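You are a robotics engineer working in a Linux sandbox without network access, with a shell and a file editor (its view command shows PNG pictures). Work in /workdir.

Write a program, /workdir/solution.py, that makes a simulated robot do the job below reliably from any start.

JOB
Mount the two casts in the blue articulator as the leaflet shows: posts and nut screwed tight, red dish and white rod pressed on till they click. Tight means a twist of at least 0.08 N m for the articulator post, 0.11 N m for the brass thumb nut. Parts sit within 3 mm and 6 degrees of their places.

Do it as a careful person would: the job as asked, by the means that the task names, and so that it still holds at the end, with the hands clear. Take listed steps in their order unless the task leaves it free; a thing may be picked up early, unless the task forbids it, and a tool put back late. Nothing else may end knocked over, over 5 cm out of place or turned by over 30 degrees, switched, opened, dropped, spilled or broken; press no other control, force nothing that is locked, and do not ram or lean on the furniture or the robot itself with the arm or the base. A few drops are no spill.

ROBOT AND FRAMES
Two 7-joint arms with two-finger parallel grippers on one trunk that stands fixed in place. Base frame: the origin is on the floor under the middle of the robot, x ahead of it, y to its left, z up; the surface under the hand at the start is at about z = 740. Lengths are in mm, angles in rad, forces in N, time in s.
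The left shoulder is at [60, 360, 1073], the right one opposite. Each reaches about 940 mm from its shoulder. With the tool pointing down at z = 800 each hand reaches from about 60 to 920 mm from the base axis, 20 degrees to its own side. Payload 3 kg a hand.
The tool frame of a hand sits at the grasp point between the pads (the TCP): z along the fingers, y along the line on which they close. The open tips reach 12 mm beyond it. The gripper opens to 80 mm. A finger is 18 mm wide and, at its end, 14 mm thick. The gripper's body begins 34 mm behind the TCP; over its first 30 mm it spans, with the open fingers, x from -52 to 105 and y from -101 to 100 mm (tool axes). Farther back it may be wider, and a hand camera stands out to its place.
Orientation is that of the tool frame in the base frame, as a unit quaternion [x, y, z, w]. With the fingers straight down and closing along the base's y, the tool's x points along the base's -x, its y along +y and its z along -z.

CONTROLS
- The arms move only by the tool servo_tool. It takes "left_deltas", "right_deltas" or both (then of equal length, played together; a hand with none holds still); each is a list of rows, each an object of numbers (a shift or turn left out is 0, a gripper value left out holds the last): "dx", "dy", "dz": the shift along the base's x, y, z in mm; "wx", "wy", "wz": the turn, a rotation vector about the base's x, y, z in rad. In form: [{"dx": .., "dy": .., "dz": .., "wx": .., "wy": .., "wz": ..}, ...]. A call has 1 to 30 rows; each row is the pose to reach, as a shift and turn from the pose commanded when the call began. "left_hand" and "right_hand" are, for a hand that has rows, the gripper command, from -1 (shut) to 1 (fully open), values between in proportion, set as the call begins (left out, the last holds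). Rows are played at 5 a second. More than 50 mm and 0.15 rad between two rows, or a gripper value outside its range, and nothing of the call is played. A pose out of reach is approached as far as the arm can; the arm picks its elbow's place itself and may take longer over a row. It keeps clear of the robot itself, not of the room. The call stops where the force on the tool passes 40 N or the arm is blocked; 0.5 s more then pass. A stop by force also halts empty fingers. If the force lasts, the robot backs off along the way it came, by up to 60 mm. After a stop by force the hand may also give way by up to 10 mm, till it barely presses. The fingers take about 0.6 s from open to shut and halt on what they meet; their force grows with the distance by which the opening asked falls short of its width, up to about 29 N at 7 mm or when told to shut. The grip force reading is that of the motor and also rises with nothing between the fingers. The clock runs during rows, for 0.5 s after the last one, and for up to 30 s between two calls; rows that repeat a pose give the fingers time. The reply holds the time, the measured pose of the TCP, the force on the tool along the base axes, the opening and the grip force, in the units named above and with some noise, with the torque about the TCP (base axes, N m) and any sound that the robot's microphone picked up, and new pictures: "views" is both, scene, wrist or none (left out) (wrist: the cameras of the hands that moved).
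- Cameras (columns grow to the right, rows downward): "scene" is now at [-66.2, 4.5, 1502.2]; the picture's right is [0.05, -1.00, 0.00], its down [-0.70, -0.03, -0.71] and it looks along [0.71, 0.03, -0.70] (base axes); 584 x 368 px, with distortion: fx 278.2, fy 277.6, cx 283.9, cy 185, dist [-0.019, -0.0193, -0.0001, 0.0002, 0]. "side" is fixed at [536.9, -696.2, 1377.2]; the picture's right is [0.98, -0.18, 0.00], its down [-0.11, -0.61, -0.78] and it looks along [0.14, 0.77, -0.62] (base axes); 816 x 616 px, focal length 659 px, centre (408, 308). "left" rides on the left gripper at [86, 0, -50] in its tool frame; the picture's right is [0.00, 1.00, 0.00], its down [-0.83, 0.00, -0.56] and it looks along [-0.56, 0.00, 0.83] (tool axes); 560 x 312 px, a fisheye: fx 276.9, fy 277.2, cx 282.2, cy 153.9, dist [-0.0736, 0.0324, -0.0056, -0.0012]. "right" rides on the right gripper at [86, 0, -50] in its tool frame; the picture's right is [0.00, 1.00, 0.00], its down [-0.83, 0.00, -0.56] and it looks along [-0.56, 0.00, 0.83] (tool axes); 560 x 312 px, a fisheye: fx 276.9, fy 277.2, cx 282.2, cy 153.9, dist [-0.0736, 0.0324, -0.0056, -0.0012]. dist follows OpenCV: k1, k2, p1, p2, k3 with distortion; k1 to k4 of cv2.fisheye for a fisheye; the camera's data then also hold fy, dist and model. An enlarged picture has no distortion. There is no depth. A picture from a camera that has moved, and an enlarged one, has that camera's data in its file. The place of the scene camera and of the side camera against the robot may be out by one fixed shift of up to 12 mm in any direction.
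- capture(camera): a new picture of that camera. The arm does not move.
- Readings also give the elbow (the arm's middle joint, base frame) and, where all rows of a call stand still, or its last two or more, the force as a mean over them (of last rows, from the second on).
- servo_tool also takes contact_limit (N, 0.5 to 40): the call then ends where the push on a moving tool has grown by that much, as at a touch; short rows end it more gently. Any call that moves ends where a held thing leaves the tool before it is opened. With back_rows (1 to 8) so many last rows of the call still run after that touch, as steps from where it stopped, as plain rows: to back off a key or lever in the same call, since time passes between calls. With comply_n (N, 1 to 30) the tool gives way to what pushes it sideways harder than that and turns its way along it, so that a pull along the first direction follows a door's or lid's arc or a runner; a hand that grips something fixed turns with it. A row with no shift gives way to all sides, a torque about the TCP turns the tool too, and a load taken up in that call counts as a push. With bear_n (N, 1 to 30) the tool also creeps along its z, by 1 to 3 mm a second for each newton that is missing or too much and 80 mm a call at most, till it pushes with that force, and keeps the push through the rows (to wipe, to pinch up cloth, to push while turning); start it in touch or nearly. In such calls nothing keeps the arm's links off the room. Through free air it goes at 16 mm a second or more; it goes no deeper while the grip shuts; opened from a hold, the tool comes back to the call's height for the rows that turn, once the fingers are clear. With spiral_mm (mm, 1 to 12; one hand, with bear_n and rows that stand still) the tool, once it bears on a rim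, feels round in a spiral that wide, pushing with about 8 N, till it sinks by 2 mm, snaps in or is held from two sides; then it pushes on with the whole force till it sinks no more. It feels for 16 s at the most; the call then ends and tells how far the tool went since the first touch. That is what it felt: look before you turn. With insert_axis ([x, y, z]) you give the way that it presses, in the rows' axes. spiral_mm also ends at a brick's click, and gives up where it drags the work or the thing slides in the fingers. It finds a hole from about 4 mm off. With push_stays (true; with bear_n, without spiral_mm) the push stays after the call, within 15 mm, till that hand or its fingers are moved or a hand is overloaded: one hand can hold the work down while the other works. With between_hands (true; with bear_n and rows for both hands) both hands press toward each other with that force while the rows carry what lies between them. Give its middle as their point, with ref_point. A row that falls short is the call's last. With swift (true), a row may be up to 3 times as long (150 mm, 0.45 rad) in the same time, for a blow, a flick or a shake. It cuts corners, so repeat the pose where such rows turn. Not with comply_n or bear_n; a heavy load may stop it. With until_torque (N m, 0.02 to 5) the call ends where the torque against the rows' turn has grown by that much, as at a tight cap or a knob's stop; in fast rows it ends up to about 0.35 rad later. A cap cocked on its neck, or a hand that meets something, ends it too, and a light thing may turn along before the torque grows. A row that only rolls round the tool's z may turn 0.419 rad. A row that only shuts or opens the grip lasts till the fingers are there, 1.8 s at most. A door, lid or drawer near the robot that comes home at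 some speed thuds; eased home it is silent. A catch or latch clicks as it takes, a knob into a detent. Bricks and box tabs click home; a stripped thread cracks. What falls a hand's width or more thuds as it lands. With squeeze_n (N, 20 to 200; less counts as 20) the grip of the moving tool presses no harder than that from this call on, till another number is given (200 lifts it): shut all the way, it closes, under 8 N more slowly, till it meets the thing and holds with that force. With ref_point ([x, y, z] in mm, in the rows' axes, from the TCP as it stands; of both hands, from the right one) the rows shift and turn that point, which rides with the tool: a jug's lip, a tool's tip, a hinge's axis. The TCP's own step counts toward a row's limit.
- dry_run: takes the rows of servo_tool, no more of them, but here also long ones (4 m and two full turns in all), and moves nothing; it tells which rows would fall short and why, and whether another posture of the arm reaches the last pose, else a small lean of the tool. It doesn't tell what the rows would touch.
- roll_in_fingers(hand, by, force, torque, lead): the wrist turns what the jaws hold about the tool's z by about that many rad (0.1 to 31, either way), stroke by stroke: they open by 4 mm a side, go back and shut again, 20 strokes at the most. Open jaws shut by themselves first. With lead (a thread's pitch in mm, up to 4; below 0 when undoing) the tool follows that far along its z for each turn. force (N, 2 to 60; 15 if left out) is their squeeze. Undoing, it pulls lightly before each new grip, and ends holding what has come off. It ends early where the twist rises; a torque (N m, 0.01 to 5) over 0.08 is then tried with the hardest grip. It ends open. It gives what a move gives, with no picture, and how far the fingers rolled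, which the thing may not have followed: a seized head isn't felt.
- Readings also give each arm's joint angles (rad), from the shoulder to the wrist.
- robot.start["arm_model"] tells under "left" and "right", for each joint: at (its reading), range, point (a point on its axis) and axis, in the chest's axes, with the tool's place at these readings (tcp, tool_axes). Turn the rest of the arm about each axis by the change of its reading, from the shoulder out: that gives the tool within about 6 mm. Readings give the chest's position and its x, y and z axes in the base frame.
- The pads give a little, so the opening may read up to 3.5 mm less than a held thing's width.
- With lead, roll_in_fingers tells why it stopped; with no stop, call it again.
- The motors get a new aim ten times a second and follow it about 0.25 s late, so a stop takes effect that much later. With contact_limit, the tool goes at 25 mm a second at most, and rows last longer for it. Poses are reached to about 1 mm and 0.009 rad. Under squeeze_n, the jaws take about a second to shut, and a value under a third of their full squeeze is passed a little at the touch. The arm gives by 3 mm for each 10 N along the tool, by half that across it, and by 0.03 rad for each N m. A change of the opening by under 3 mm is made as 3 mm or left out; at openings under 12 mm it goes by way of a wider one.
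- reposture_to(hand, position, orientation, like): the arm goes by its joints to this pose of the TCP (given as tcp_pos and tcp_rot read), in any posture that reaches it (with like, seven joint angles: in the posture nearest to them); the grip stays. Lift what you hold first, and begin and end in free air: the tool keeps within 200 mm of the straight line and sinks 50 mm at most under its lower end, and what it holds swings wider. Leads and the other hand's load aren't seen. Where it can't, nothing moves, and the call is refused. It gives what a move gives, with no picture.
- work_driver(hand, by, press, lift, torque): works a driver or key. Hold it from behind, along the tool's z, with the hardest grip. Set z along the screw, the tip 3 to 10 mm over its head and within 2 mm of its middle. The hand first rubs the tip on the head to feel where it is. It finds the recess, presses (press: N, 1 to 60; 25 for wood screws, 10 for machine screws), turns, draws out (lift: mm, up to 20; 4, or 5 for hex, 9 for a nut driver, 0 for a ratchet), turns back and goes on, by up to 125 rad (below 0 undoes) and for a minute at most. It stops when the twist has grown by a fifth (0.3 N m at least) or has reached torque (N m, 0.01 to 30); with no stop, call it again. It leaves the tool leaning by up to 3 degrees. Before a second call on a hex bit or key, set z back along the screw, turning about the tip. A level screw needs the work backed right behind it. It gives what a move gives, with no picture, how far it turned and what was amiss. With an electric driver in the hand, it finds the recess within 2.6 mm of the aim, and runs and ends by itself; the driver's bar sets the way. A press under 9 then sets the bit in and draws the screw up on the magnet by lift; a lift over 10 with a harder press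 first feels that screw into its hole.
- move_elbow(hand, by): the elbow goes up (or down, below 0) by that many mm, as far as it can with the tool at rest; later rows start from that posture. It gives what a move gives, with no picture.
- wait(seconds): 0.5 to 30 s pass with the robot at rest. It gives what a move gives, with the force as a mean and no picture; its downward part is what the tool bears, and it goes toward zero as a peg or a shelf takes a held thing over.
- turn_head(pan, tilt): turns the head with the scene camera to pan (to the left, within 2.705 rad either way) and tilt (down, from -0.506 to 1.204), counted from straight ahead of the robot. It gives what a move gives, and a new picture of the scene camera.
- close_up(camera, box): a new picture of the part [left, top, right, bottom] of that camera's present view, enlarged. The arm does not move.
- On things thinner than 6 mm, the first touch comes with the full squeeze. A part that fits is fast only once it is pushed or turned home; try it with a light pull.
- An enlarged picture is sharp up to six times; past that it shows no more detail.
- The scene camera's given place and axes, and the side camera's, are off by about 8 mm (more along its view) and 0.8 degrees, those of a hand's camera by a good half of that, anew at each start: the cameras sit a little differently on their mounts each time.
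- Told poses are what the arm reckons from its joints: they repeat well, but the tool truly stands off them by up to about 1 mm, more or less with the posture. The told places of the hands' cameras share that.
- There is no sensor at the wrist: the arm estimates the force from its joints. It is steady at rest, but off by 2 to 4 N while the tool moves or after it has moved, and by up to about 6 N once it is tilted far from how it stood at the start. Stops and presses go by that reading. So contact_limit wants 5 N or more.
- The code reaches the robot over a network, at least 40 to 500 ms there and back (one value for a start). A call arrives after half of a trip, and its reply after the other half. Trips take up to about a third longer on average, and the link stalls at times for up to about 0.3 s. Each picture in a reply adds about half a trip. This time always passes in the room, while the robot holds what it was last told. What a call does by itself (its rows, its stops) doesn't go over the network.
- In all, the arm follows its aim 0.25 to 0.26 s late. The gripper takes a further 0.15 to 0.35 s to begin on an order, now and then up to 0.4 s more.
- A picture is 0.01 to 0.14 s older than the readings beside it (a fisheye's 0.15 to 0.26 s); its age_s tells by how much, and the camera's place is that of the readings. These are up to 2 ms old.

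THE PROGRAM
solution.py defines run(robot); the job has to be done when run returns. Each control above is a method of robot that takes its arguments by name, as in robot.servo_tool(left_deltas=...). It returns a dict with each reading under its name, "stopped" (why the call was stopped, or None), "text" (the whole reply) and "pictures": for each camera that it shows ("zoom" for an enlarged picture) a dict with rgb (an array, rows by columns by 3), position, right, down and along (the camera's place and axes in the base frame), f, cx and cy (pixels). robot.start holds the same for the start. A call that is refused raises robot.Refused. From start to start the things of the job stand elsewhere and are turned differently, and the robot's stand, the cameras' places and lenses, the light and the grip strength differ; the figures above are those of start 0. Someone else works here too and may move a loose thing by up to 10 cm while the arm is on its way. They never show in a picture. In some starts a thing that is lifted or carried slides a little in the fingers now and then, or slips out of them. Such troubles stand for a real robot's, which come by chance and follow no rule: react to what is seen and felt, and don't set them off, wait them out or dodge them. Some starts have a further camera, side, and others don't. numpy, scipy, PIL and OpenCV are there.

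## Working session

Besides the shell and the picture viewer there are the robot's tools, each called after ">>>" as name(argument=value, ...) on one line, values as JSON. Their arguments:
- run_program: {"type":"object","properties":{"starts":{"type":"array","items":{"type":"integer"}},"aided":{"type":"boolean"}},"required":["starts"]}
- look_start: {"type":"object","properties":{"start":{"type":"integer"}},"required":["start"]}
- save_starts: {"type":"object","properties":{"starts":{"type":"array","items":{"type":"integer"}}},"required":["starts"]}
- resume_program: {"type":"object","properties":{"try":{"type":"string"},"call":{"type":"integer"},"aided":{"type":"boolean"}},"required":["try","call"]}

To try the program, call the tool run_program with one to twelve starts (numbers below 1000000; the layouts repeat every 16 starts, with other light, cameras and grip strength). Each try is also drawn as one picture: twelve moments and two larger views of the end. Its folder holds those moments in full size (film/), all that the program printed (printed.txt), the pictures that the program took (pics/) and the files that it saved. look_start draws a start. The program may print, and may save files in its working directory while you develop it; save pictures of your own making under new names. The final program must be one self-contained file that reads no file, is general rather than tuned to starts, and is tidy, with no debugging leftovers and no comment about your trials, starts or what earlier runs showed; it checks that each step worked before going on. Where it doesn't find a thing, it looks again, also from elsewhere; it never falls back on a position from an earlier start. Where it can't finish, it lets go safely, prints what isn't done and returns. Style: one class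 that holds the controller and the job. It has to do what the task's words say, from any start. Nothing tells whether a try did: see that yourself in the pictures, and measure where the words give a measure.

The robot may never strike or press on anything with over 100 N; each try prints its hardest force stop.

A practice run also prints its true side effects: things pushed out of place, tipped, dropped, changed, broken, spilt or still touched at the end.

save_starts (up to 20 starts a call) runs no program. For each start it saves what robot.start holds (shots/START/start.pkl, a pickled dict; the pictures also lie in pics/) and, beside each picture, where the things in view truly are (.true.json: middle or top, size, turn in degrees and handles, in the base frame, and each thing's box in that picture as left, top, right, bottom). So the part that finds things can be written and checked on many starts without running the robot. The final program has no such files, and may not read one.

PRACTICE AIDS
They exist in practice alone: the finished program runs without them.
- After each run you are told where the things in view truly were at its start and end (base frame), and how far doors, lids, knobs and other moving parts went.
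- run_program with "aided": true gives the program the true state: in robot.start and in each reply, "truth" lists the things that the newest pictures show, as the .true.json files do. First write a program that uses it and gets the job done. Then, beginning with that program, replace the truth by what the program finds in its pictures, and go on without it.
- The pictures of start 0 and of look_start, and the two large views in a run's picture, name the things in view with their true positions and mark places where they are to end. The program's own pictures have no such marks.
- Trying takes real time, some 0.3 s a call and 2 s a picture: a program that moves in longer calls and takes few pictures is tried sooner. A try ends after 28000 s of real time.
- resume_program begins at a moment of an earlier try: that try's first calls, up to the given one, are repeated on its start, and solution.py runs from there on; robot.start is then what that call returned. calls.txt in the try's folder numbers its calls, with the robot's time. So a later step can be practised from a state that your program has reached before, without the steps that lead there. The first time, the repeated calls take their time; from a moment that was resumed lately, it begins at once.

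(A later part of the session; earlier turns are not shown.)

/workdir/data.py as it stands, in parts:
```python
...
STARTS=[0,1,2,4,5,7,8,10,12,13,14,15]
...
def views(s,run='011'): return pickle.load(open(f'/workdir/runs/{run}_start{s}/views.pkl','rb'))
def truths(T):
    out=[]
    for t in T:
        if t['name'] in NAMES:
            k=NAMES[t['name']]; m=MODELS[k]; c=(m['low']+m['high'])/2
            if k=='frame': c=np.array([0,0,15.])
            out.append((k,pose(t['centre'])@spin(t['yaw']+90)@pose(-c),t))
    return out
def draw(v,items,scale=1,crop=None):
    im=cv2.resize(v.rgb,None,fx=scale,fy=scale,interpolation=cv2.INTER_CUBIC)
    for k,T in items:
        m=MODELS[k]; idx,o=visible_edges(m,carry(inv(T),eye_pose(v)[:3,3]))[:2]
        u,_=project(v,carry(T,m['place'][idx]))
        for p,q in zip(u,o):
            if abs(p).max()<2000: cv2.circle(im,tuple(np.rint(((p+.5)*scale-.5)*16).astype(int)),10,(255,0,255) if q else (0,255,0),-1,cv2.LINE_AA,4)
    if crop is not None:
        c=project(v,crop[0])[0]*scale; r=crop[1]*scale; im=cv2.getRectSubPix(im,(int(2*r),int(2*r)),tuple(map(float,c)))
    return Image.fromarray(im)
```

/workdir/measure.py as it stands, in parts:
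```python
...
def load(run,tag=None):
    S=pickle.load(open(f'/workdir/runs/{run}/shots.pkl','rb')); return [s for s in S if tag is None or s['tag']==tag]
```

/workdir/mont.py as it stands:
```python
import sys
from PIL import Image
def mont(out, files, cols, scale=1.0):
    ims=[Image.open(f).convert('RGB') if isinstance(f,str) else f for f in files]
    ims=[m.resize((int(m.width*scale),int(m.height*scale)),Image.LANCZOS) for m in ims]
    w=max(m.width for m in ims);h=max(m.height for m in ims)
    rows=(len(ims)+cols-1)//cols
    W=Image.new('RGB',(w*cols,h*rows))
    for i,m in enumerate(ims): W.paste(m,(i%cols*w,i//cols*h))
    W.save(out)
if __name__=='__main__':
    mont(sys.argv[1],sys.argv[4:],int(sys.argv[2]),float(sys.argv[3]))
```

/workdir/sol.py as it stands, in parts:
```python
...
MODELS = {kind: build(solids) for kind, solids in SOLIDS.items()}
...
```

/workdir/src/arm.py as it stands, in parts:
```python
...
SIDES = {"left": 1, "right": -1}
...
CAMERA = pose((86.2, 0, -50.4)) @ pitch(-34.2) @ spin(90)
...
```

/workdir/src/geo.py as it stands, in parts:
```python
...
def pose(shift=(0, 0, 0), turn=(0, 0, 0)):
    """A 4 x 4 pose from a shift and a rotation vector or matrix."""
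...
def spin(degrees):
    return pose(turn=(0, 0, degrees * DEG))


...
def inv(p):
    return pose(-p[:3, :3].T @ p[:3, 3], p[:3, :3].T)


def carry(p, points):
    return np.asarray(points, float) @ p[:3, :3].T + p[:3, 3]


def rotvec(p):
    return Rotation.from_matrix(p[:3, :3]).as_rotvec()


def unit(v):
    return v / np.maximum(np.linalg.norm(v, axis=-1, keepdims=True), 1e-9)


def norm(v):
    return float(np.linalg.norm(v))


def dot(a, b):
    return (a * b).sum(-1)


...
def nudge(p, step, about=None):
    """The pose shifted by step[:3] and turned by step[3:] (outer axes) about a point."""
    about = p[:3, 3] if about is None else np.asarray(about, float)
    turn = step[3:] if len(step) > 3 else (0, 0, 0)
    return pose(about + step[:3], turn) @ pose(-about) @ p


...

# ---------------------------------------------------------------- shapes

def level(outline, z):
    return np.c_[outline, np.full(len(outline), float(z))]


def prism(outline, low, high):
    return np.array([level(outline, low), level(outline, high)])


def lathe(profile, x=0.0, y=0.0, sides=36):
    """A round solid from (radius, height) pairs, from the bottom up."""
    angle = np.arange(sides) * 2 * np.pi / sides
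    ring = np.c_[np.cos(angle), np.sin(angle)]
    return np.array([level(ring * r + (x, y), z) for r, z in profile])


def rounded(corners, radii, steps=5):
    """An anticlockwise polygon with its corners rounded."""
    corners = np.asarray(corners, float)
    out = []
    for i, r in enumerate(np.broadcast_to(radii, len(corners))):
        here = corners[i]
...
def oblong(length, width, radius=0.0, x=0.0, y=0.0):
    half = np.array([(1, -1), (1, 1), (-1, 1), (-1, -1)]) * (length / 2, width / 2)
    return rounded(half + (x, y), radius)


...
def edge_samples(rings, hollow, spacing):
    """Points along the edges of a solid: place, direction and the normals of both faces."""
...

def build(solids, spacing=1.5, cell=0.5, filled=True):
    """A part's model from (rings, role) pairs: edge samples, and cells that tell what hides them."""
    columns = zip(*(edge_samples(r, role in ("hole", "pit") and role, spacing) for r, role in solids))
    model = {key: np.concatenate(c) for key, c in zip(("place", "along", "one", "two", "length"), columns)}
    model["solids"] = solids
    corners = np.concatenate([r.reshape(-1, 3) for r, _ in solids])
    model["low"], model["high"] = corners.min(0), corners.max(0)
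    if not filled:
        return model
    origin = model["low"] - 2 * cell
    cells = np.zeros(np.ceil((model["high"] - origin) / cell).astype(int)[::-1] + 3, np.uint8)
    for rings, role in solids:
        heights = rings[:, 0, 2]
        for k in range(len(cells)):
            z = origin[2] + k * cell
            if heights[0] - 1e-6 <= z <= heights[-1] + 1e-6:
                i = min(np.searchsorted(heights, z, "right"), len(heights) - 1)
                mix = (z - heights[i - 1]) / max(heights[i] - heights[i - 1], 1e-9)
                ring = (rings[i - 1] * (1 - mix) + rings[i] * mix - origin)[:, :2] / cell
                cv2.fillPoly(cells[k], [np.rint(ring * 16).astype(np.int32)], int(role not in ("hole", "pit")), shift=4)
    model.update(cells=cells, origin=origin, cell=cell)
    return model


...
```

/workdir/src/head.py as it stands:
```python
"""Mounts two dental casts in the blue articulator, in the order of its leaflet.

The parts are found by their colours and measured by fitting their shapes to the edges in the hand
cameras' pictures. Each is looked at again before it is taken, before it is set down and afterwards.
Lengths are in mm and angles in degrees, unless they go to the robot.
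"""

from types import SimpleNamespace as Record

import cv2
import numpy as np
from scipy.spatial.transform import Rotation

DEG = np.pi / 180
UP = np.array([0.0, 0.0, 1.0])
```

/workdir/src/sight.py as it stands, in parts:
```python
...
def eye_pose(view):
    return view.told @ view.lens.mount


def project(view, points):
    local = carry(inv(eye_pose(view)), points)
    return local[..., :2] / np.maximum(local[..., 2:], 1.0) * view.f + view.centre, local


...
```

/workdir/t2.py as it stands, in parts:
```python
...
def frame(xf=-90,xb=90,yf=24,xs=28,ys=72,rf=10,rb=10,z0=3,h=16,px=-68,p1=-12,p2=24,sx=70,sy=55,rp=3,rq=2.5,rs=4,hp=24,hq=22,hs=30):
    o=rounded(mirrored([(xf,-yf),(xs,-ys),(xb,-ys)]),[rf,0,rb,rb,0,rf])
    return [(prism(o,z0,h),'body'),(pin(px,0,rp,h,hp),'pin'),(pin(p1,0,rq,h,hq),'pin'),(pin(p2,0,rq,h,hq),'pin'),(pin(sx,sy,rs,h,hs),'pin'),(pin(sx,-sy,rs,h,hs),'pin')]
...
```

```bash
cd /workdir; python3 - <<'E'
s=open('src/geo.py').read()
a=s.index('def build(')
s=s[:a]+'''def build(solids, spacing=1.5, cell=0.5):
    """A model from (rings, colour) pairs: samples of its edges and its skin, and cells that hold its colours."""
    columns = zip(*(edge_samples(rings, role in HOLLOWS and role, spacing) for rings, role in solids))
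    place, along, one, two, length = map(np.concatenate, columns)
    corners = np.concatenate([rings.reshape(-1, 3) for rings, _ in solids])
    low, high = corners.min(0), corners.max(0)
    origin = low - 2 * cell
    cells = np.zeros(np.ceil((high - origin) / cell).astype(int)[::-1] + 3, np.uint8)
    for rings, role in solids:
        heights = rings[:, 0, 2]
        for k, layer in enumerate(cells):
            z = origin[2] + k * cell
            if heights[0] - 1e-6 <= z <= heights[-1] + 1e-6:
                i = min(np.searchsorted(heights, z, "right"), len(heights) - 1)
                mix = (z - heights[i - 1]) / max(heights[i] - heights[i - 1], 1e-9)
                ring = (rings[i - 1] * (1 - mix) + rings[i] * mix - origin)[:, :2] / cell
                paint = 0 if role in HOLLOWS else list(COLOURS).index(role)
                cv2.fillPoly(layer, [np.rint(ring * 16).astype(np.int32)], paint, shift=4)
    skin = np.argwhere((cells > 0) & ~ndimage.binary_erosion(cells > 0))[:, ::-1] * cell + origin
    skin = skin[np.unique(np.rint(skin / spacing), axis=0, return_index=True)[1]]
    model = Record(place=place, along=along, one=one, two=two, length=length, outward=unit(one + two),
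                   low=low, high=high, middle=(low + high) / 2, radius=norm(high - low) / 2,
                   cells=cells, origin=origin, cell=cell, skin=skin)
    model.colour = paint_at(model, place - 0.9 * model.outward)
    return model


def paint_at(model, points):
    index = np.clip(np.rint((points - model.origin) / model.cell).astype(int), 0, np.array(model.cells.shape[::-1]) - 1)
    return model.cells[index[..., 2], index[..., 1], index[..., 0]]


def shadowed(model, points, eye):
    """Which points (in the model's axes) the model hides from the eye."""
    ray = unit(eye - points)
    slope = np.where(np.abs(ray) < 1e-6, 1e-6, ray)
    a, b = (model.low - points) / slope, (model.high - points) / slope
    enter = np.maximum(np.minimum(a, b).max(1), 0.8)
    leave = np.minimum(np.maximum(a, b).min(1), np.linalg.norm(eye - points, axis=1))
    hit = leave > enter
    steps = enter[hit, None] + (leave - enter)[hit, None] * np.linspace(0, 1, 24) ** 1.5
    hit[hit] = paint_at(model, points[hit, None] + ray[hit, None] * steps[..., None]).any(axis=1)
    return hit


def visible_edges(model, eye, others=(), every=1):
    """Indices of the edge samples that an eye (in the model's axes) sees, and which of them are outlines."""
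    ray = unit(eye - model.place)
    a, b = dot(model.one, ray), dot(model.two, ray)
    outline = a * b < 0
    crease = (a > 0.08) & (b > 0.08) & (dot(model.one, model.two) < 0.8)
    index = np.flatnonzero(outline | crease)[::every]
    lifted = model.place[index] + model.outward[index]
    seen = (paint_at(model, lifted) == 0) & ~shadowed(model, lifted, eye)
    for other, into in others:
        seen[seen] = ~shadowed(other, carry(into, lifted[seen]), carry(into, eye))
    return index[seen], outline[index[seen]]
'''
s=s.replace('''# ---------------------------------------------------------------- shapes
''','''# ---------------------------------------------------------------- shapes

HOLLOWS = ("hole", "pit")

# Per colour: the mean and spread of (log red / green, log blue / green), their correlation, and the range of brightness.
COLOURS = {
    "none": (0, 0, 9, 9, 0, 0, 300),
    "steel": (0, 0, 9, 9, 0, 0, 300),
    "black": (0, 0, 9, 9, 0, 0, 300),
    "white": (0, 0, 9, 9, 0, 0, 300),
    "blue": (-0.58, 0.48, 0.2, 0.2, 0, 0, 300),
    "red": (0, 0, 9, 9, 0, 0, 300),
    "orange": (0, 0, 9, 9, 0, 0, 300),
    "yellow": (0, 0, 9, 9, 0, 0, 300),
    "green": (0, 0, 9, 9, 0, 0, 300),
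    "purple": (0, 0, 9, 9, 0, 0, 300),
    "brass": (0, 0, 9, 9, 0, 0, 300),
    "wood": (0, 0, 9, 9, 0, 0, 300),
    "grey": (0, 0, 9, 9, 0, 0, 300),
}

''')
open('src/geo.py','w').write(s)
h=open('src/head.py').read().replace("from scipy.spatial.transform","from scipy import ndimage\nfrom scipy.spatial.transform")
open('src/head.py','w').write(h)
d=open('data.py').read().replace("m['low']+m['high']","m.low+m.high").replace("m['place']","m.place")
open('data.py','w').write(d)
E
cat >> src/arm.py <<'E'


def finger_solids():
    """The finger on the tool's +y side, with its pad at y = 0."""
    sections = ((-34, 11, 26), (-10, 5, 17), (-7, 0, 15), (10, 0, 14.5))
    return [(np.array([level(oblong(18, far - near, 0, 0, (near + far) / 2), z) for z, near, far in sections]), "black")]


def finger_lines(opening):
    """Samples (place, direction) of the crisp edges of both fingers, in the tool's axes."""
    ends = np.array([[(8.3, 9.49, -5), (8.3, 9.49, 6)], [(8.3, 14.43, -5), (8.3, 14.43, 6)],
                     [(8.3, 2, 8.87), (8.3, 8.5, 8.87)], [(-8.3, 2, -6.78), (-8.3, 7, -6.78)],
                     [(-7, 8.06, -6.78), (7, 8.06, -6.78)]]) + (0, opening / 2, 0)
    ends = np.r_[ends, ends * (1, -1, 1)]
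    way = ends[:, 1:] - ends[:, :1]
    places = ends[:, :1] + way * np.linspace(0, 1, 10)[:, None]
    return places.reshape(-1, 3), np.repeat(unit(way[:, 0]), 10, axis=0)


FINGER = build(finger_solids(), cell=1.0)
PALM = build([(prism(oblong(44, 202), -100, -34), "white")], spacing=6, cell=2.0)
E
cat >> src/sight.py <<'E'


def smoothed(view, stride=1):
    """The picture in true colours, blurred to suit samples so many pixels apart."""
    if stride not in view.cache:
        view.cache[stride] = cv2.GaussianBlur(view.rgb, (0, 0), 0.8 * stride)
    return view.cache[stride]


def sample(view, pixels, stride=1):
    flat = pixels.reshape(len(pixels), -1, 2).astype(np.float32)
    rgb = cv2.remap(smoothed(view, stride), flat, None, cv2.INTER_LINEAR, borderMode=cv2.BORDER_REPLICATE)
    return rgb.reshape(pixels.shape[:-1] + (3,)) * view.lens.gain.astype(np.float32)


def in_picture(view, pixels, margin=2):
    return ((pixels > margin) & (pixels < np.array(view.rgb.shape[1::-1]) - 1 - margin)).all(-1)


def likeness(rgb, colour):
    """From 0 to 1: how well pixels match a colour, given by its name or as indices into COLOURS."""
    row = np.array(COLOURS[colour] if isinstance(colour, str) else np.array(list(COLOURS.values()))[colour], np.float32)
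    mean_a, mean_b, spread_a, spread_b, link, dark, bright = np.moveaxis(row, -1, 0)
    logs = np.log(rgb + 12)
    a, b = (logs[..., 0] - logs[..., 1] - mean_a) / spread_a, (logs[..., 2] - logs[..., 1] - mean_b) / spread_b
    value = rgb.max(-1)
    distance = (a * a + b * b - 2 * link * a * b) / (1 - link * link) + ((value - np.clip(value, dark, bright)) / 12) ** 2
    return 1 / (1 + (distance / 5) ** 3)


# ---------------------------------------------------------------- fitting shapes to edges

def edges_near(view, places, along, reach, outward=None, colour=None):
    """For points on edges: the picture's edges up to `reach` mm to either side, with their strengths."""
    pixels, local = project(view, places)
    keep = in_picture(view, pixels) & (local[:, 2] > 20)
    if keep.sum() < 4:
        return None
    pixels, local, places = pixels[keep], local[keep], places[keep]
    size = local[:, 2] / view.f
    tangent = (project(view, places + 0.1 * along[keep])[0] - pixels) * 10
    normal = unit(tangent)[:, ::-1] * (1, -1)
    if outward is not None:
        normal *= np.where(dot(project(view, places + outward[keep])[0] - pixels, normal) < 0, -1, 1)[:, None]
    stride = int(min(np.ceil(reach / np.median(size) / 8), 8))
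    count = int(np.clip(np.ceil(reach / np.median(size) / stride), 3, 12))
    steps = np.arange(-count - 2, count + 3) * stride
    line = pixels[:, None] + normal[:, None] * steps[:, None]
    strip = sample(view, line[:, None] + unit(tangent)[:, None, None] * stride * np.array([-1, 0, 1])[:, None, None], stride)
    profile = strip.mean(1)
    across = np.linalg.norm(profile[:, 2:] - profile[:, :-2], axis=2)
    askew = np.linalg.norm(strip[:, 2, 2:-2] - strip[:, 0, 2:-2], axis=2)
    before, peak, after = across[:, :-2], across[:, 1:-1], across[:, 2:]
    offset = steps[2:-2] + stride * np.clip(0.5 * (before - after) / np.minimum(before - 2 * peak + after, -1e-3), -0.5, 0.5)
    contrast = np.maximum(peak - askew - 2, 0) / (profile[:, 2:-2].max(2) + 30)
    strength = contrast / (contrast + 0.07) * (peak >= before) * (peak > after) * in_picture(view, line[:, 2:-2])
    if colour is not None:
        match = likeness(profile, colour[keep, None])
        strength *= 0.1 + np.maximum(match[:, :-4], match[:, 1:-3]) * (0.9 - 0.3 * match[:, 4:] * (colour[keep, None] > 1))
    pull = np.c_[normal, -dot(normal, local[:, :2]) / local[:, 2]]
    return Record(keep=keep, offset=offset * size[:, None], strength=strength, size=size, places=places, local=local,
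                  pull=pull, length=np.linalg.norm(tangent, axis=1) * size)


def blockers(view, scenery, placed, radius):
    """The (model, pose) pairs that may stand between a camera and a part: the hand itself and the scenery."""
    items = list(scenery)
    if view.opening is not None:
        tool = view.told @ inv(CAMERA)
        items += [(PALM, tool)] + [(FINGER, tool @ spin(turn) @ pose((0, view.opening / 2, 0))) for turn in (0, 180)]
    eye = eye_pose(view)[:3, 3]
    sight = placed - eye
    near = []
    for model, where in items:
        middle = carry(where, model.middle) - eye
        if norm(middle - sight * np.clip(middle @ sight / (sight @ sight), 0, 1)) < model.radius + radius:
            near.append((model, where))
    return near


def model_edges(view, model, where, scenery, reach, every=1):
    """The picture's edges near the visible edges of a model at a pose, or None."""
    others = [(m, inv(p) @ where) for m, p in blockers(view, scenery, carry(where, model.middle), model.radius)]
    index, outline = visible_edges(model, carry(inv(where), eye_pose(view)[:3, 3]), others, every)
    turn = where[:3, :3].T
    found = edges_near(view, carry(where, model.place[index]), model.along[index] @ turn, reach,
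                       model.outward[index] @ turn, np.where(outline, model.colour[index], 0))
    if found:
        found.length *= (model.length[index] * np.where(outline, 1, 0.5))[found.keep] * every
    return found


def body_rows(view, found, pivot):
    """How the edges move across themselves as a body shifts and turns in the axes of a pivot pose."""
    pull = found.pull @ eye_pose(view)[:3, :3].T
    return np.c_[pull @ pivot[:3, :3], np.cross(found.places - pivot[:3, 3], pull) @ pivot[:3, :3]]


def best_step(finds, rows, reach, state, leeway):
    """The step of the unknowns that lays the model's edges on those found, and the share of them that then fit."""
    width = max(f.offset.shape[1] for f in finds)
    offset, strength = (np.concatenate([np.pad(getattr(f, name), ((0, 0), (0, width - f.offset.shape[1]))) for f in finds])
                        for name in ("offset", "strength"))
    length, size = np.concatenate([f.length for f in finds]), np.concatenate([f.size for f in finds])
    share = np.concatenate([f.length * 40 / (f.length.sum() + 80) for f in finds])
    rows = np.concatenate(rows)
    finest = np.hypot(0.7 * size, 0.25)[:, None]
    step = np.zeros(rows.shape[1])
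    for part in np.geomspace(0.6, 0.2, 6):
        blur = np.maximum(part * reach, finest)
        vote = strength * np.exp(-0.5 * ((offset - (rows @ step)[:, None]) / blur) ** 2)
        total = vote.sum(1)
        weight = share * total / (total + 0.15) * np.minimum(total + 0.3, 1) / np.maximum(0.12 * reach, finest[:, 0]) ** 2
        aim = (vote * offset).sum(1) / (total + 1e-9)
        step = np.linalg.solve(rows.T @ (rows * weight[:, None]) + np.diag(leeway ** -2),
                               rows.T @ (weight * aim) - state / leeway ** 2)
    blur = np.maximum(0.2 * reach, 1.3 * finest)
    fitting = (strength * np.exp(-0.5 * ((offset - (rows @ step)[:, None]) / blur) ** 2)).max(1)
    return step, float(fitting @ length / (length.sum() + 10))


def leeway_of(sideways, upward, tilt, turn):
    return np.array([sideways, sideways, upward, tilt * DEG, tilt * DEG, turn * DEG], float)


def fit(model, start, views, scenery, reaches, leeway, pivot=None, every=1):
    """The pose near `start` at which a model fits the views best, and a score from 0 to 1."""
    pivot = pose(carry(start, model.middle)) if pivot is None else pivot
    where, state, score = start, np.zeros(6), 0.0
    for reach in reaches:
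        finds = [(view, model_edges(view, model, where, scenery, reach, every)) for view in views]
        finds = [(view, found) for view, found in finds if found]
        if not finds:
            return start, 0.0
        step, score = best_step([f for _, f in finds], [body_rows(v, f, pivot) for v, f in finds], reach, state, leeway)
        where = pivot @ pose(step[:3], step[3:]) @ inv(pivot) @ where
        pivot = pivot @ pose(step[:3])
        state = state + step
    return where, score


def calibrate(lens, frame, frame_views, finger_views):
    """Finds how a camera sits on its hand from pictures of the frame and of the fingers. Returns the frame and a score."""
    model, state, score = MODELS["frame"], np.zeros(12), 0.0
    leeway = np.r_[leeway_of(20, 5, 0.5, 10), leeway_of(6, 6, 1, 1)]
    for reach, finger_reach in ((24, 0), (16, 0), (8, 0), (4, 0), (2, 0), (2, 4), (2, 2), (1.5, 1), (1.5, 1)):
        finds, rows = [], []
        for view in frame_views + (finger_views if finger_reach else []):
            if any(view is other for other in finger_views):
                places, along = finger_lines(view.opening)
                tool = view.told @ inv(CAMERA)
                found = edges_near(view, carry(tool, places), along @ tool[:3, :3].T, finger_reach)
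                body = found and np.zeros((len(found.pull), 6))
            else:
                found = model_edges(view, model, frame, (), reach)
                body = found and body_rows(view, found, pose(frame[:3, 3]))
            if found:
                finds.append(found)
                rows.append(np.c_[body, -found.pull, -np.cross(found.local, found.pull)])
        if not finds:
            break
        step, score = best_step(finds, rows, max(reach, finger_reach), state, leeway)
        frame, lens.mount, state = nudge(frame, step[:6]), lens.mount @ pose(step[6:9], step[9:]), state + step
    return frame, score


def white_balance(view):
    """Gains that make the hand's own white shell grey."""
    shell = carry(view.told @ inv(CAMERA), [(22, y, z) for y in range(-40, 41, 5) for z in (-44, -47, -50)])
    pixels = project(view, shell)[0]
    white = np.median(sample(view, pixels[in_picture(view, pixels), None], 2).reshape(-1, 3) / view.lens.gain, axis=0)
    return white[1] / white
E
python3 build.py; cat > t12.py <<'E'
from data import *
out={}
for s in STARTS:
    V=views(s); T=truths(V['truth']); F0=T[0][1]; rng=np.random.default_rng(s)
    for h in SIDES:
        t=time.time(); L=V[h]['finger'][0].lens
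        L.gain=white_balance(V[h]['finger'][1])
        F,sc=calibrate(L,nudge(F0,np.r_[rng.normal(0,6,2),0,0,0,rng.normal(0,.06)]),V[h]['frame']+V[h]['survey'][2:],V[h]['finger'])
        print(s,h[0],'sc %.2f'%sc,'dF',(F[:3,3]-F0[:3,3]).round(2),(rotvec(inv(F0)@F)/DEG).round(2),'E',L.mount[:3,3].round(1),(rotvec(L.mount)/DEG).round(2),L.gain.round(2),'%.1fs'%(time.time()-t))
        out[s,h]=(L.mount,L.gain,F)
pickle.dump(out,open('cal.pkl','wb'))
E
python3 t12.py
```

```text
0 l sc 0.58 dF [ 0.57 -0.55 -0.43] [ 0.06  0.15 -0.06] E [-4.2  2.9  1.6] [-0.16 -0.06  0.08] [1.06 1.   1.02] 0.4s
0 r sc 0.50 dF [ 0.98 -0.2  -0.06] [ 0.12 -0.12 -0.72] E [-0.6  4.3 -9.4] [ 0.   -0.28  0.41] [1.07 1.   0.99] 0.4s
1 l sc 0.54 dF [ 0.48  1.05 -0.6 ] [0.04 0.16 0.09] E [-1.6  1.5 -5.1] [ 0.45  0.17 -0.1 ] [1.06 1.   0.97] 0.4s
1 r sc 0.49 dF [ 0.54  0.46 -1.12] [ 0.17  0.31 -0.17] E [4.8 0.6 2.1] [ 0.56 -0.02  0.59] [1.05 1.   0.99] 0.4s
2 l sc 0.56 dF [ 0.47  0.53 -0.56] [0.11 0.13 0.06] E [ 0.9 -0.5 -5.2] [-0.24  0.43 -0.21] [1.   1.   1.05] 0.3s
2 r sc 0.56 dF [ 0.11  0.82 -0.71] [ 0.08  0.24 -0.06] E [ -1.3   2.8 -11.6] [0.14 0.1  0.26] [1.03 1.   1.05] 0.3s
4 l sc 0.57 dF [ 0.67  0.99 -0.76] [ 0.17  0.11 -0.26] E [ -3.2   5.6 -12. ] [ 0.08  0.12 -0.2 ] [0.96 1.   1.07] 0.3s
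4 r sc 0.61 dF [-0.05  0.36 -0.59] [-0.06  0.24 -0.44] E [ 2.  -1.   8.1] [ 0.85 -0.36 -0.59] [0.97 1.   1.11] 0.3s
5 l sc 0.58 dF [ 0.64 -0.15 -0.14] [-0.06  0.13  0.11] E [0.8 3.2 9.7] [-0.   -0.11 -0.57] [0.96 1.   1.08] 0.3s
5 r sc 0.51 dF [0.84 0.44 0.06] [-0.03 -0.11 -0.34] E [-2.3 -0.2  3. ] [ 0.35 -0.44  0.51] [0.95 1.   1.09] 0.3s
7 l sc 0.55 dF [ 1.45 -0.87  0.53] [-0.15  0.04  0.14] E [-2.7 -1.7 -3.1] [-0.02 -0.49 -0.16] [1.05 1.   0.97] 0.3s
7 r sc 0.59 dF [ 0.66 -0.76 -0.66] [-0.24  0.22  0.17] E [ 5.7 -1.3  9.1] [ 0.16 -0.74 -0.07] [1.01 1.   1.01] 0.3s
8 l sc 0.60 dF [ 0.27 -0.38 -0.58] [-0.04  0.24  0.31] E [-0.6  0.3 -8.2] [ 0.2   0.29 -0.34] [1.04 1.   1.02] 0.3s
8 r sc 0.47 dF [ 0.28  0.37 -1.08] [-0.22 -0.05  0.5 ] E [-4.4  2.7  4. ] [ 0.38  0.17 -0.55] [0.97 1.   1.06] 0.3s
10 l sc 0.61 dF [ 0.06  0.4  -0.38] [0.06 0.11 0.12] E [2.4 1.5 2.1] [ 0.42 -0.09 -0.29] [1.05 1.   1.04] 0.3s
10 r sc 0.54 dF [-0.5   0.73 -0.99] [0.01 0.25 0.08] E [-1.1  0.7 -5.1] [ 0.24 -0.48 -0.14] [1.09 1.   0.99] 0.4s
12 l sc 0.54 dF [ 0.55 -0.36 -0.09] [-0.09 -0.05  0.33] E [-2.5 -3.5  1.3] [0.17 0.25 0.2 ] [0.97 1.   1.07] 0.3s
12 r sc 0.55 dF [ 0.26 -1.15 -0.77] [-0.11  0.23  0.01] E [ 0.8  5.5 -3. ] [-0.37 -0.03  0.23] [0.97 1.   1.06] 0.3s
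13 l sc 0.63 dF [ 0.32  1.29 -0.6 ] [ 0.12  0.13 -0.23] E [2.3 1.8 5.7] [0.42 0.57 0.09] [0.99 1.   1.09] 0.3s
13 r sc 0.57 dF [ 1.04  1.55 -0.68] [ 0.05 -0.01 -0.3 ] E [-2.4  2.9 -3.5] [ 0.93 -0.01  0.13] [1.02 1.   1.02] 0.3s
14 l sc 0.61 dF [-0.13 -0.08 -0.86] [ 0.1   0.21 -0.12] E [-4.5  5.9 -4.7] [ 0.12  0.01 -0.4 ] [1.01 1.   1.06] 0.3s
14 r sc 0.54 dF [ 1.   -0.18 -0.94] [ 0.09 -0.03 -0.54] E [-2.2 -1.3 -2.2] [ 0.21 -0.11 -0.15] [0.99 1.   1.06] 0.3s
15 l sc 0.57 dF [ 0.41  0.56 -0.69] [ 0.03  0.17 -0.01] E [ 1.   1.1 -2.6] [ 0.03 -0.   -0.51] [0.97 1.   1.07] 0.3s
15 r sc 0.56 dF [ 0.12  0.63 -1.01] [-0.01  0.18  0.08] E [ 1.6 -2.7 -8.2] [0.63 0.26 0.35] [0.99 1.   1.07] 0.3s
```

```bash
cd /workdir; cat >> data.py <<'E'
def calibrated(s):
    V=views(s); cal=pickle.load(open('/workdir/cal.pkl','rb'))
    for h in SIDES:
        L=V[h]['finger'][0].lens; L.mount,L.gain,_=cal[s,h]
    V['all']=[v for h in SIDES for v in V[h]['survey']+V[h]['frame']]
    return V
E
cat > t13.py <<'E'
from data import *
import collections
R=collections.defaultdict(list); C=collections.defaultdict(list); P={}
names=list(COLOURS)
for s in STARTS:
    V=calibrated(s); T=truths(V['truth']); P[s]=[]
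    for k,W,t in T:
        if t['tilt']>1: continue
        m=MODELS[k]; sc=[(MODELS[a],b) for a,b,c in T if c is not t and c['tilt']<2]
        vs=[v for v in V['all'] if in_picture(v,project(v,carry(W,m.middle))[0],30)]
        X,score=fit(m,W,vs,sc,(3,2,1.5),leeway_of(3,3,.3 if k!='guide pin' else 2,2))
        R[k].append(np.r_[carry(X,m.middle)-carry(W,m.middle),score])
        for v in vs:
            eye=carry(inv(X),eye_pose(v)[:3,3]); p=m.skin[::7]; p=p[~shadowed(m,p+unit(eye-p),eye)]
            for mm,pp in blockers(v,sc,X[:3,3],m.radius): p=p[~shadowed(mm,carry(inv(pp)@X,p),carry(inv(pp),eye_pose(v)[:3,3]))]
            u=project(v,carry(X,p))[0]; ok=in_picture(v,u); p,u=p[ok],u[ok]; c=paint_at(m,p)
            for ci in set(c):
                mask=np.zeros((560,560),np.uint8)
                allp=m.skin[paint_at(m,m.skin)==ci]; uu=np.rint(project(v,carry(X,allp))[0]).astype(int); uu=uu[in_picture(v,uu)]; mask[uu[:,1],uu[:,0]]=1
                mask=cv2.erode(cv2.morphologyEx(mask,cv2.MORPH_CLOSE,np.ones((5,5),np.uint8)),np.ones((5,5),np.uint8))
                q=u[c==ci]; q=q[mask[np.rint(q[:,1]).astype(int),np.rint(q[:,0]).astype(int)]>0]
                if len(q): C[names[ci],k].append(sample(v,q[:,None])[:,0])
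    F=T[0][1]; rng=np.random.default_rng(s)
    for v in V['all']:
        for nm,pts in(('table',np.r_[rng.uniform((-215,-300,0),(-170,300,0),(100,3)),rng.uniform((-150,-40,0),(-100,40,0),(30,3))]),('greyboard',rng.uniform((-60,130,8),(-45,330,8),(50,3))),('woodboard',rng.uniform((-130,-260,8),(-110,-220,8),(50,3)))):
            u=project(v,pts+F[:3,3])[0]; u=u[in_picture(v,u)]
            if len(u): C[nm,''].append(sample(v,u[:,None])[:,0])
for k,r in R.items(): print('%-13s'%k,np.mean(r,0).round(2),np.std(r,0).round(2))
for k in sorted(C):
    c=np.concatenate(C[k]); C[k]=c; l=np.log(c+12); a,b=l[:,0]-l[:,1],l[:,2]-l[:,1]
    print('%-26s'%(k,),len(c),'a',np.percentile(a,[5,50,95]).round(2),'b',np.percentile(b,[5,50,95]).round(2),'v',np.percentile(c.max(1),[2,50,98]).round(),'r %.2f'%np.corrcoef(a,b)[0,1])
pickle.dump(dict(C),open('col.pkl','wb'))
E
python3 t13.py
```

```text
frame         [ 0.54  0.17 -0.56  0.51] [0.31 0.67 0.42 0.03]
black plate   [0.49 0.14 1.15 0.48] [0.69 0.71 0.6  0.04]
lower cast    [0.75 0.19 1.36 0.33] [0.61 0.62 0.38 0.02]
bite record   [0.21 0.32 0.96 0.51] [0.63 0.62 0.48 0.03]
upper cast    [0.73 0.46 1.55 0.45] [0.82 0.63 0.31 0.03]
orange plate  [0.33 0.35 0.44 0.43] [0.59 0.68 0.56 0.03]
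bow           [0.32 0.08 0.71 0.53] [0.53 0.77 0.5  0.04]
guide pin     [ 0.11 -0.38 -0.12  0.35] [0.45 0.98 0.69 0.03]
post          [ 0.41 -0.27  1.32  0.39] [0.44 0.8  0.63 0.02]
dish          [0.11 0.65 0.35 0.37] [0.49 0.82 0.87 0.04]
nut           [0.22 0.41 0.68 0.34] [0.35 0.57 0.65 0.03]
rod           [ 0.29 -0.62  0.95  0.36] [0.16 1.03 0.27 0.02]
('black', 'black plate')   12097 a [-0.06 -0.03 -0.01] b [0.03 0.05 0.08] v [28. 58. 74.] r 0.11
('black', 'bow')           395 a [-0.06  0.05  0.14] b [-0.25 -0.11  0.02] v [33. 46. 70.] r -0.88
('black', 'guide pin')     1035 a [-0.04  0.01  0.08] b [-0.1   0.01  0.07] v [35. 54. 77.] r -0.86
('black', 'post')          6553 a [0.01 0.06 0.13] b [-0.2  -0.06  0.04] v [ 32.  44. 102.] r -0.81
('blue', 'bow')            18868 a [-0.57 -0.54 -0.16] b [0.13 0.44 0.5 ] v [ 56. 128. 161.] r -0.95
('blue', 'frame')          184813 a [-0.57 -0.54 -0.16] b [0.15 0.45 0.5 ] v [ 65. 138. 174.] r -0.94
('brass', 'nut')           1498 a [0.17 0.19 0.37] b [-0.94 -0.67 -0.6 ] v [ 48. 125. 150.] r -0.77
('green', 'upper cast')    1682 a [-0.19 -0.16 -0.09] b [-0.12 -0.09 -0.05] v [106. 149. 190.] r 0.69
('greyboard', '')          3174 a [-0.1  -0.08  0.06] b [-0.31  0.06  0.08] v [ 60. 167. 249.] r -0.93
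('orange', 'orange plate') 8163 a [0.39 0.45 0.47] b [-0.77 -0.71 -0.53] v [144. 227. 259.] r -0.69
('purple', 'bite record')  5185 a [0.29 0.35 0.4 ] b [0.5  0.57 0.65] v [103. 179. 222.] r 0.91
('red', 'dish')            6394 a [0.65 0.9  1.03] b [-0.08 -0.04  0.01] v [ 92. 176. 232.] r -0.58
('steel', 'bow')           663 a [-0.3  -0.02  0.07] b [-0.17 -0.02  0.34] v [ 42. 111. 180.] r -0.94
('steel', 'frame')         1491 a [-0.18 -0.03  0.  ] b [-0.03  0.02  0.24] v [ 87. 135. 186.] r -0.94
('steel', 'guide pin')     1925 a [0.09 0.16 0.2 ] b [-0.38 -0.32 -0.1 ] v [ 90. 138. 182.] r -0.91
('steel', 'orange plate')  281 a [-0.02  0.03  0.38] b [-0.45 -0.03  0.01] v [118. 144. 222.] r -0.96
('steel', 'post')          12409 a [-0.01  0.14  0.18] b [-0.33 -0.25  0.01] v [ 86. 135. 175.] r -0.86
('table', '')              8433 a [0.17 0.2  0.23] b [-0.38 -0.31 -0.26] v [146. 184. 226.] r -0.90
('white', 'lower cast')    63 a [-0.02 -0.    0.03] b [-0.12 -0.01  0.02] v [112. 142. 172.] r -0.84
('white', 'rod')           299 a [-0.01  0.03  0.07] b [-0.09 -0.04  0.02] v [132. 190. 260.] r -0.86
('white', 'upper cast')    4735 a [-0.03  0.    0.04] b [-0.02  0.01  0.04] v [148. 232. 271.] r -0.55
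('woodboard', '')          2449 a [-0.54  0.14  0.19] b [-0.35 -0.27  0.43] v [101. 193. 230.] r -0.98
('yellow', 'lower cast')   7485 a [0.05 0.07 0.09] b [-0.41 -0.34 -0.3 ] v [127. 194. 254.] r -0.66
```

```bash
cd /workdir && ls && cat build.py && wc -l src/*.py
```

```text
E11.pkl
E6.pkl
Es.pkl
Es2.pkl
build.py
cal.pkl
col.pkl
data.py
devlib.py
exp.py
explib.py
geo.py
measure.py
mont.py
pics
runs
shots
showshots.py
sol.py
solution.py
src
start0
t1.py
t10.py
t11.py
t12.py
t13.py
t2.py
t3.py
t4.py
t5.py
t6.py
t7.py
t8.py
t9.py
t_lay.py
import sys,os
names=[n for n in('head','geo','arm','parts','sight','plan','job') if os.path.exists(f'/workdir/src/{n}.py')]
s='\n\n\n'.join(open(f'/workdir/src/{n}.py').read().strip('\n') for n in names)+'\n'
open('/workdir/sol.py','w').write(s)
for extra in sys.argv[1:]: s+='\n\n'+open(extra).read()
open('/workdir/solution.py','w').write(s)
   77 src/arm.py
  214 src/geo.py
   16 src/head.py
   67 src/job.py
   84 src/parts.py
  209 src/sight.py
  667 total
```

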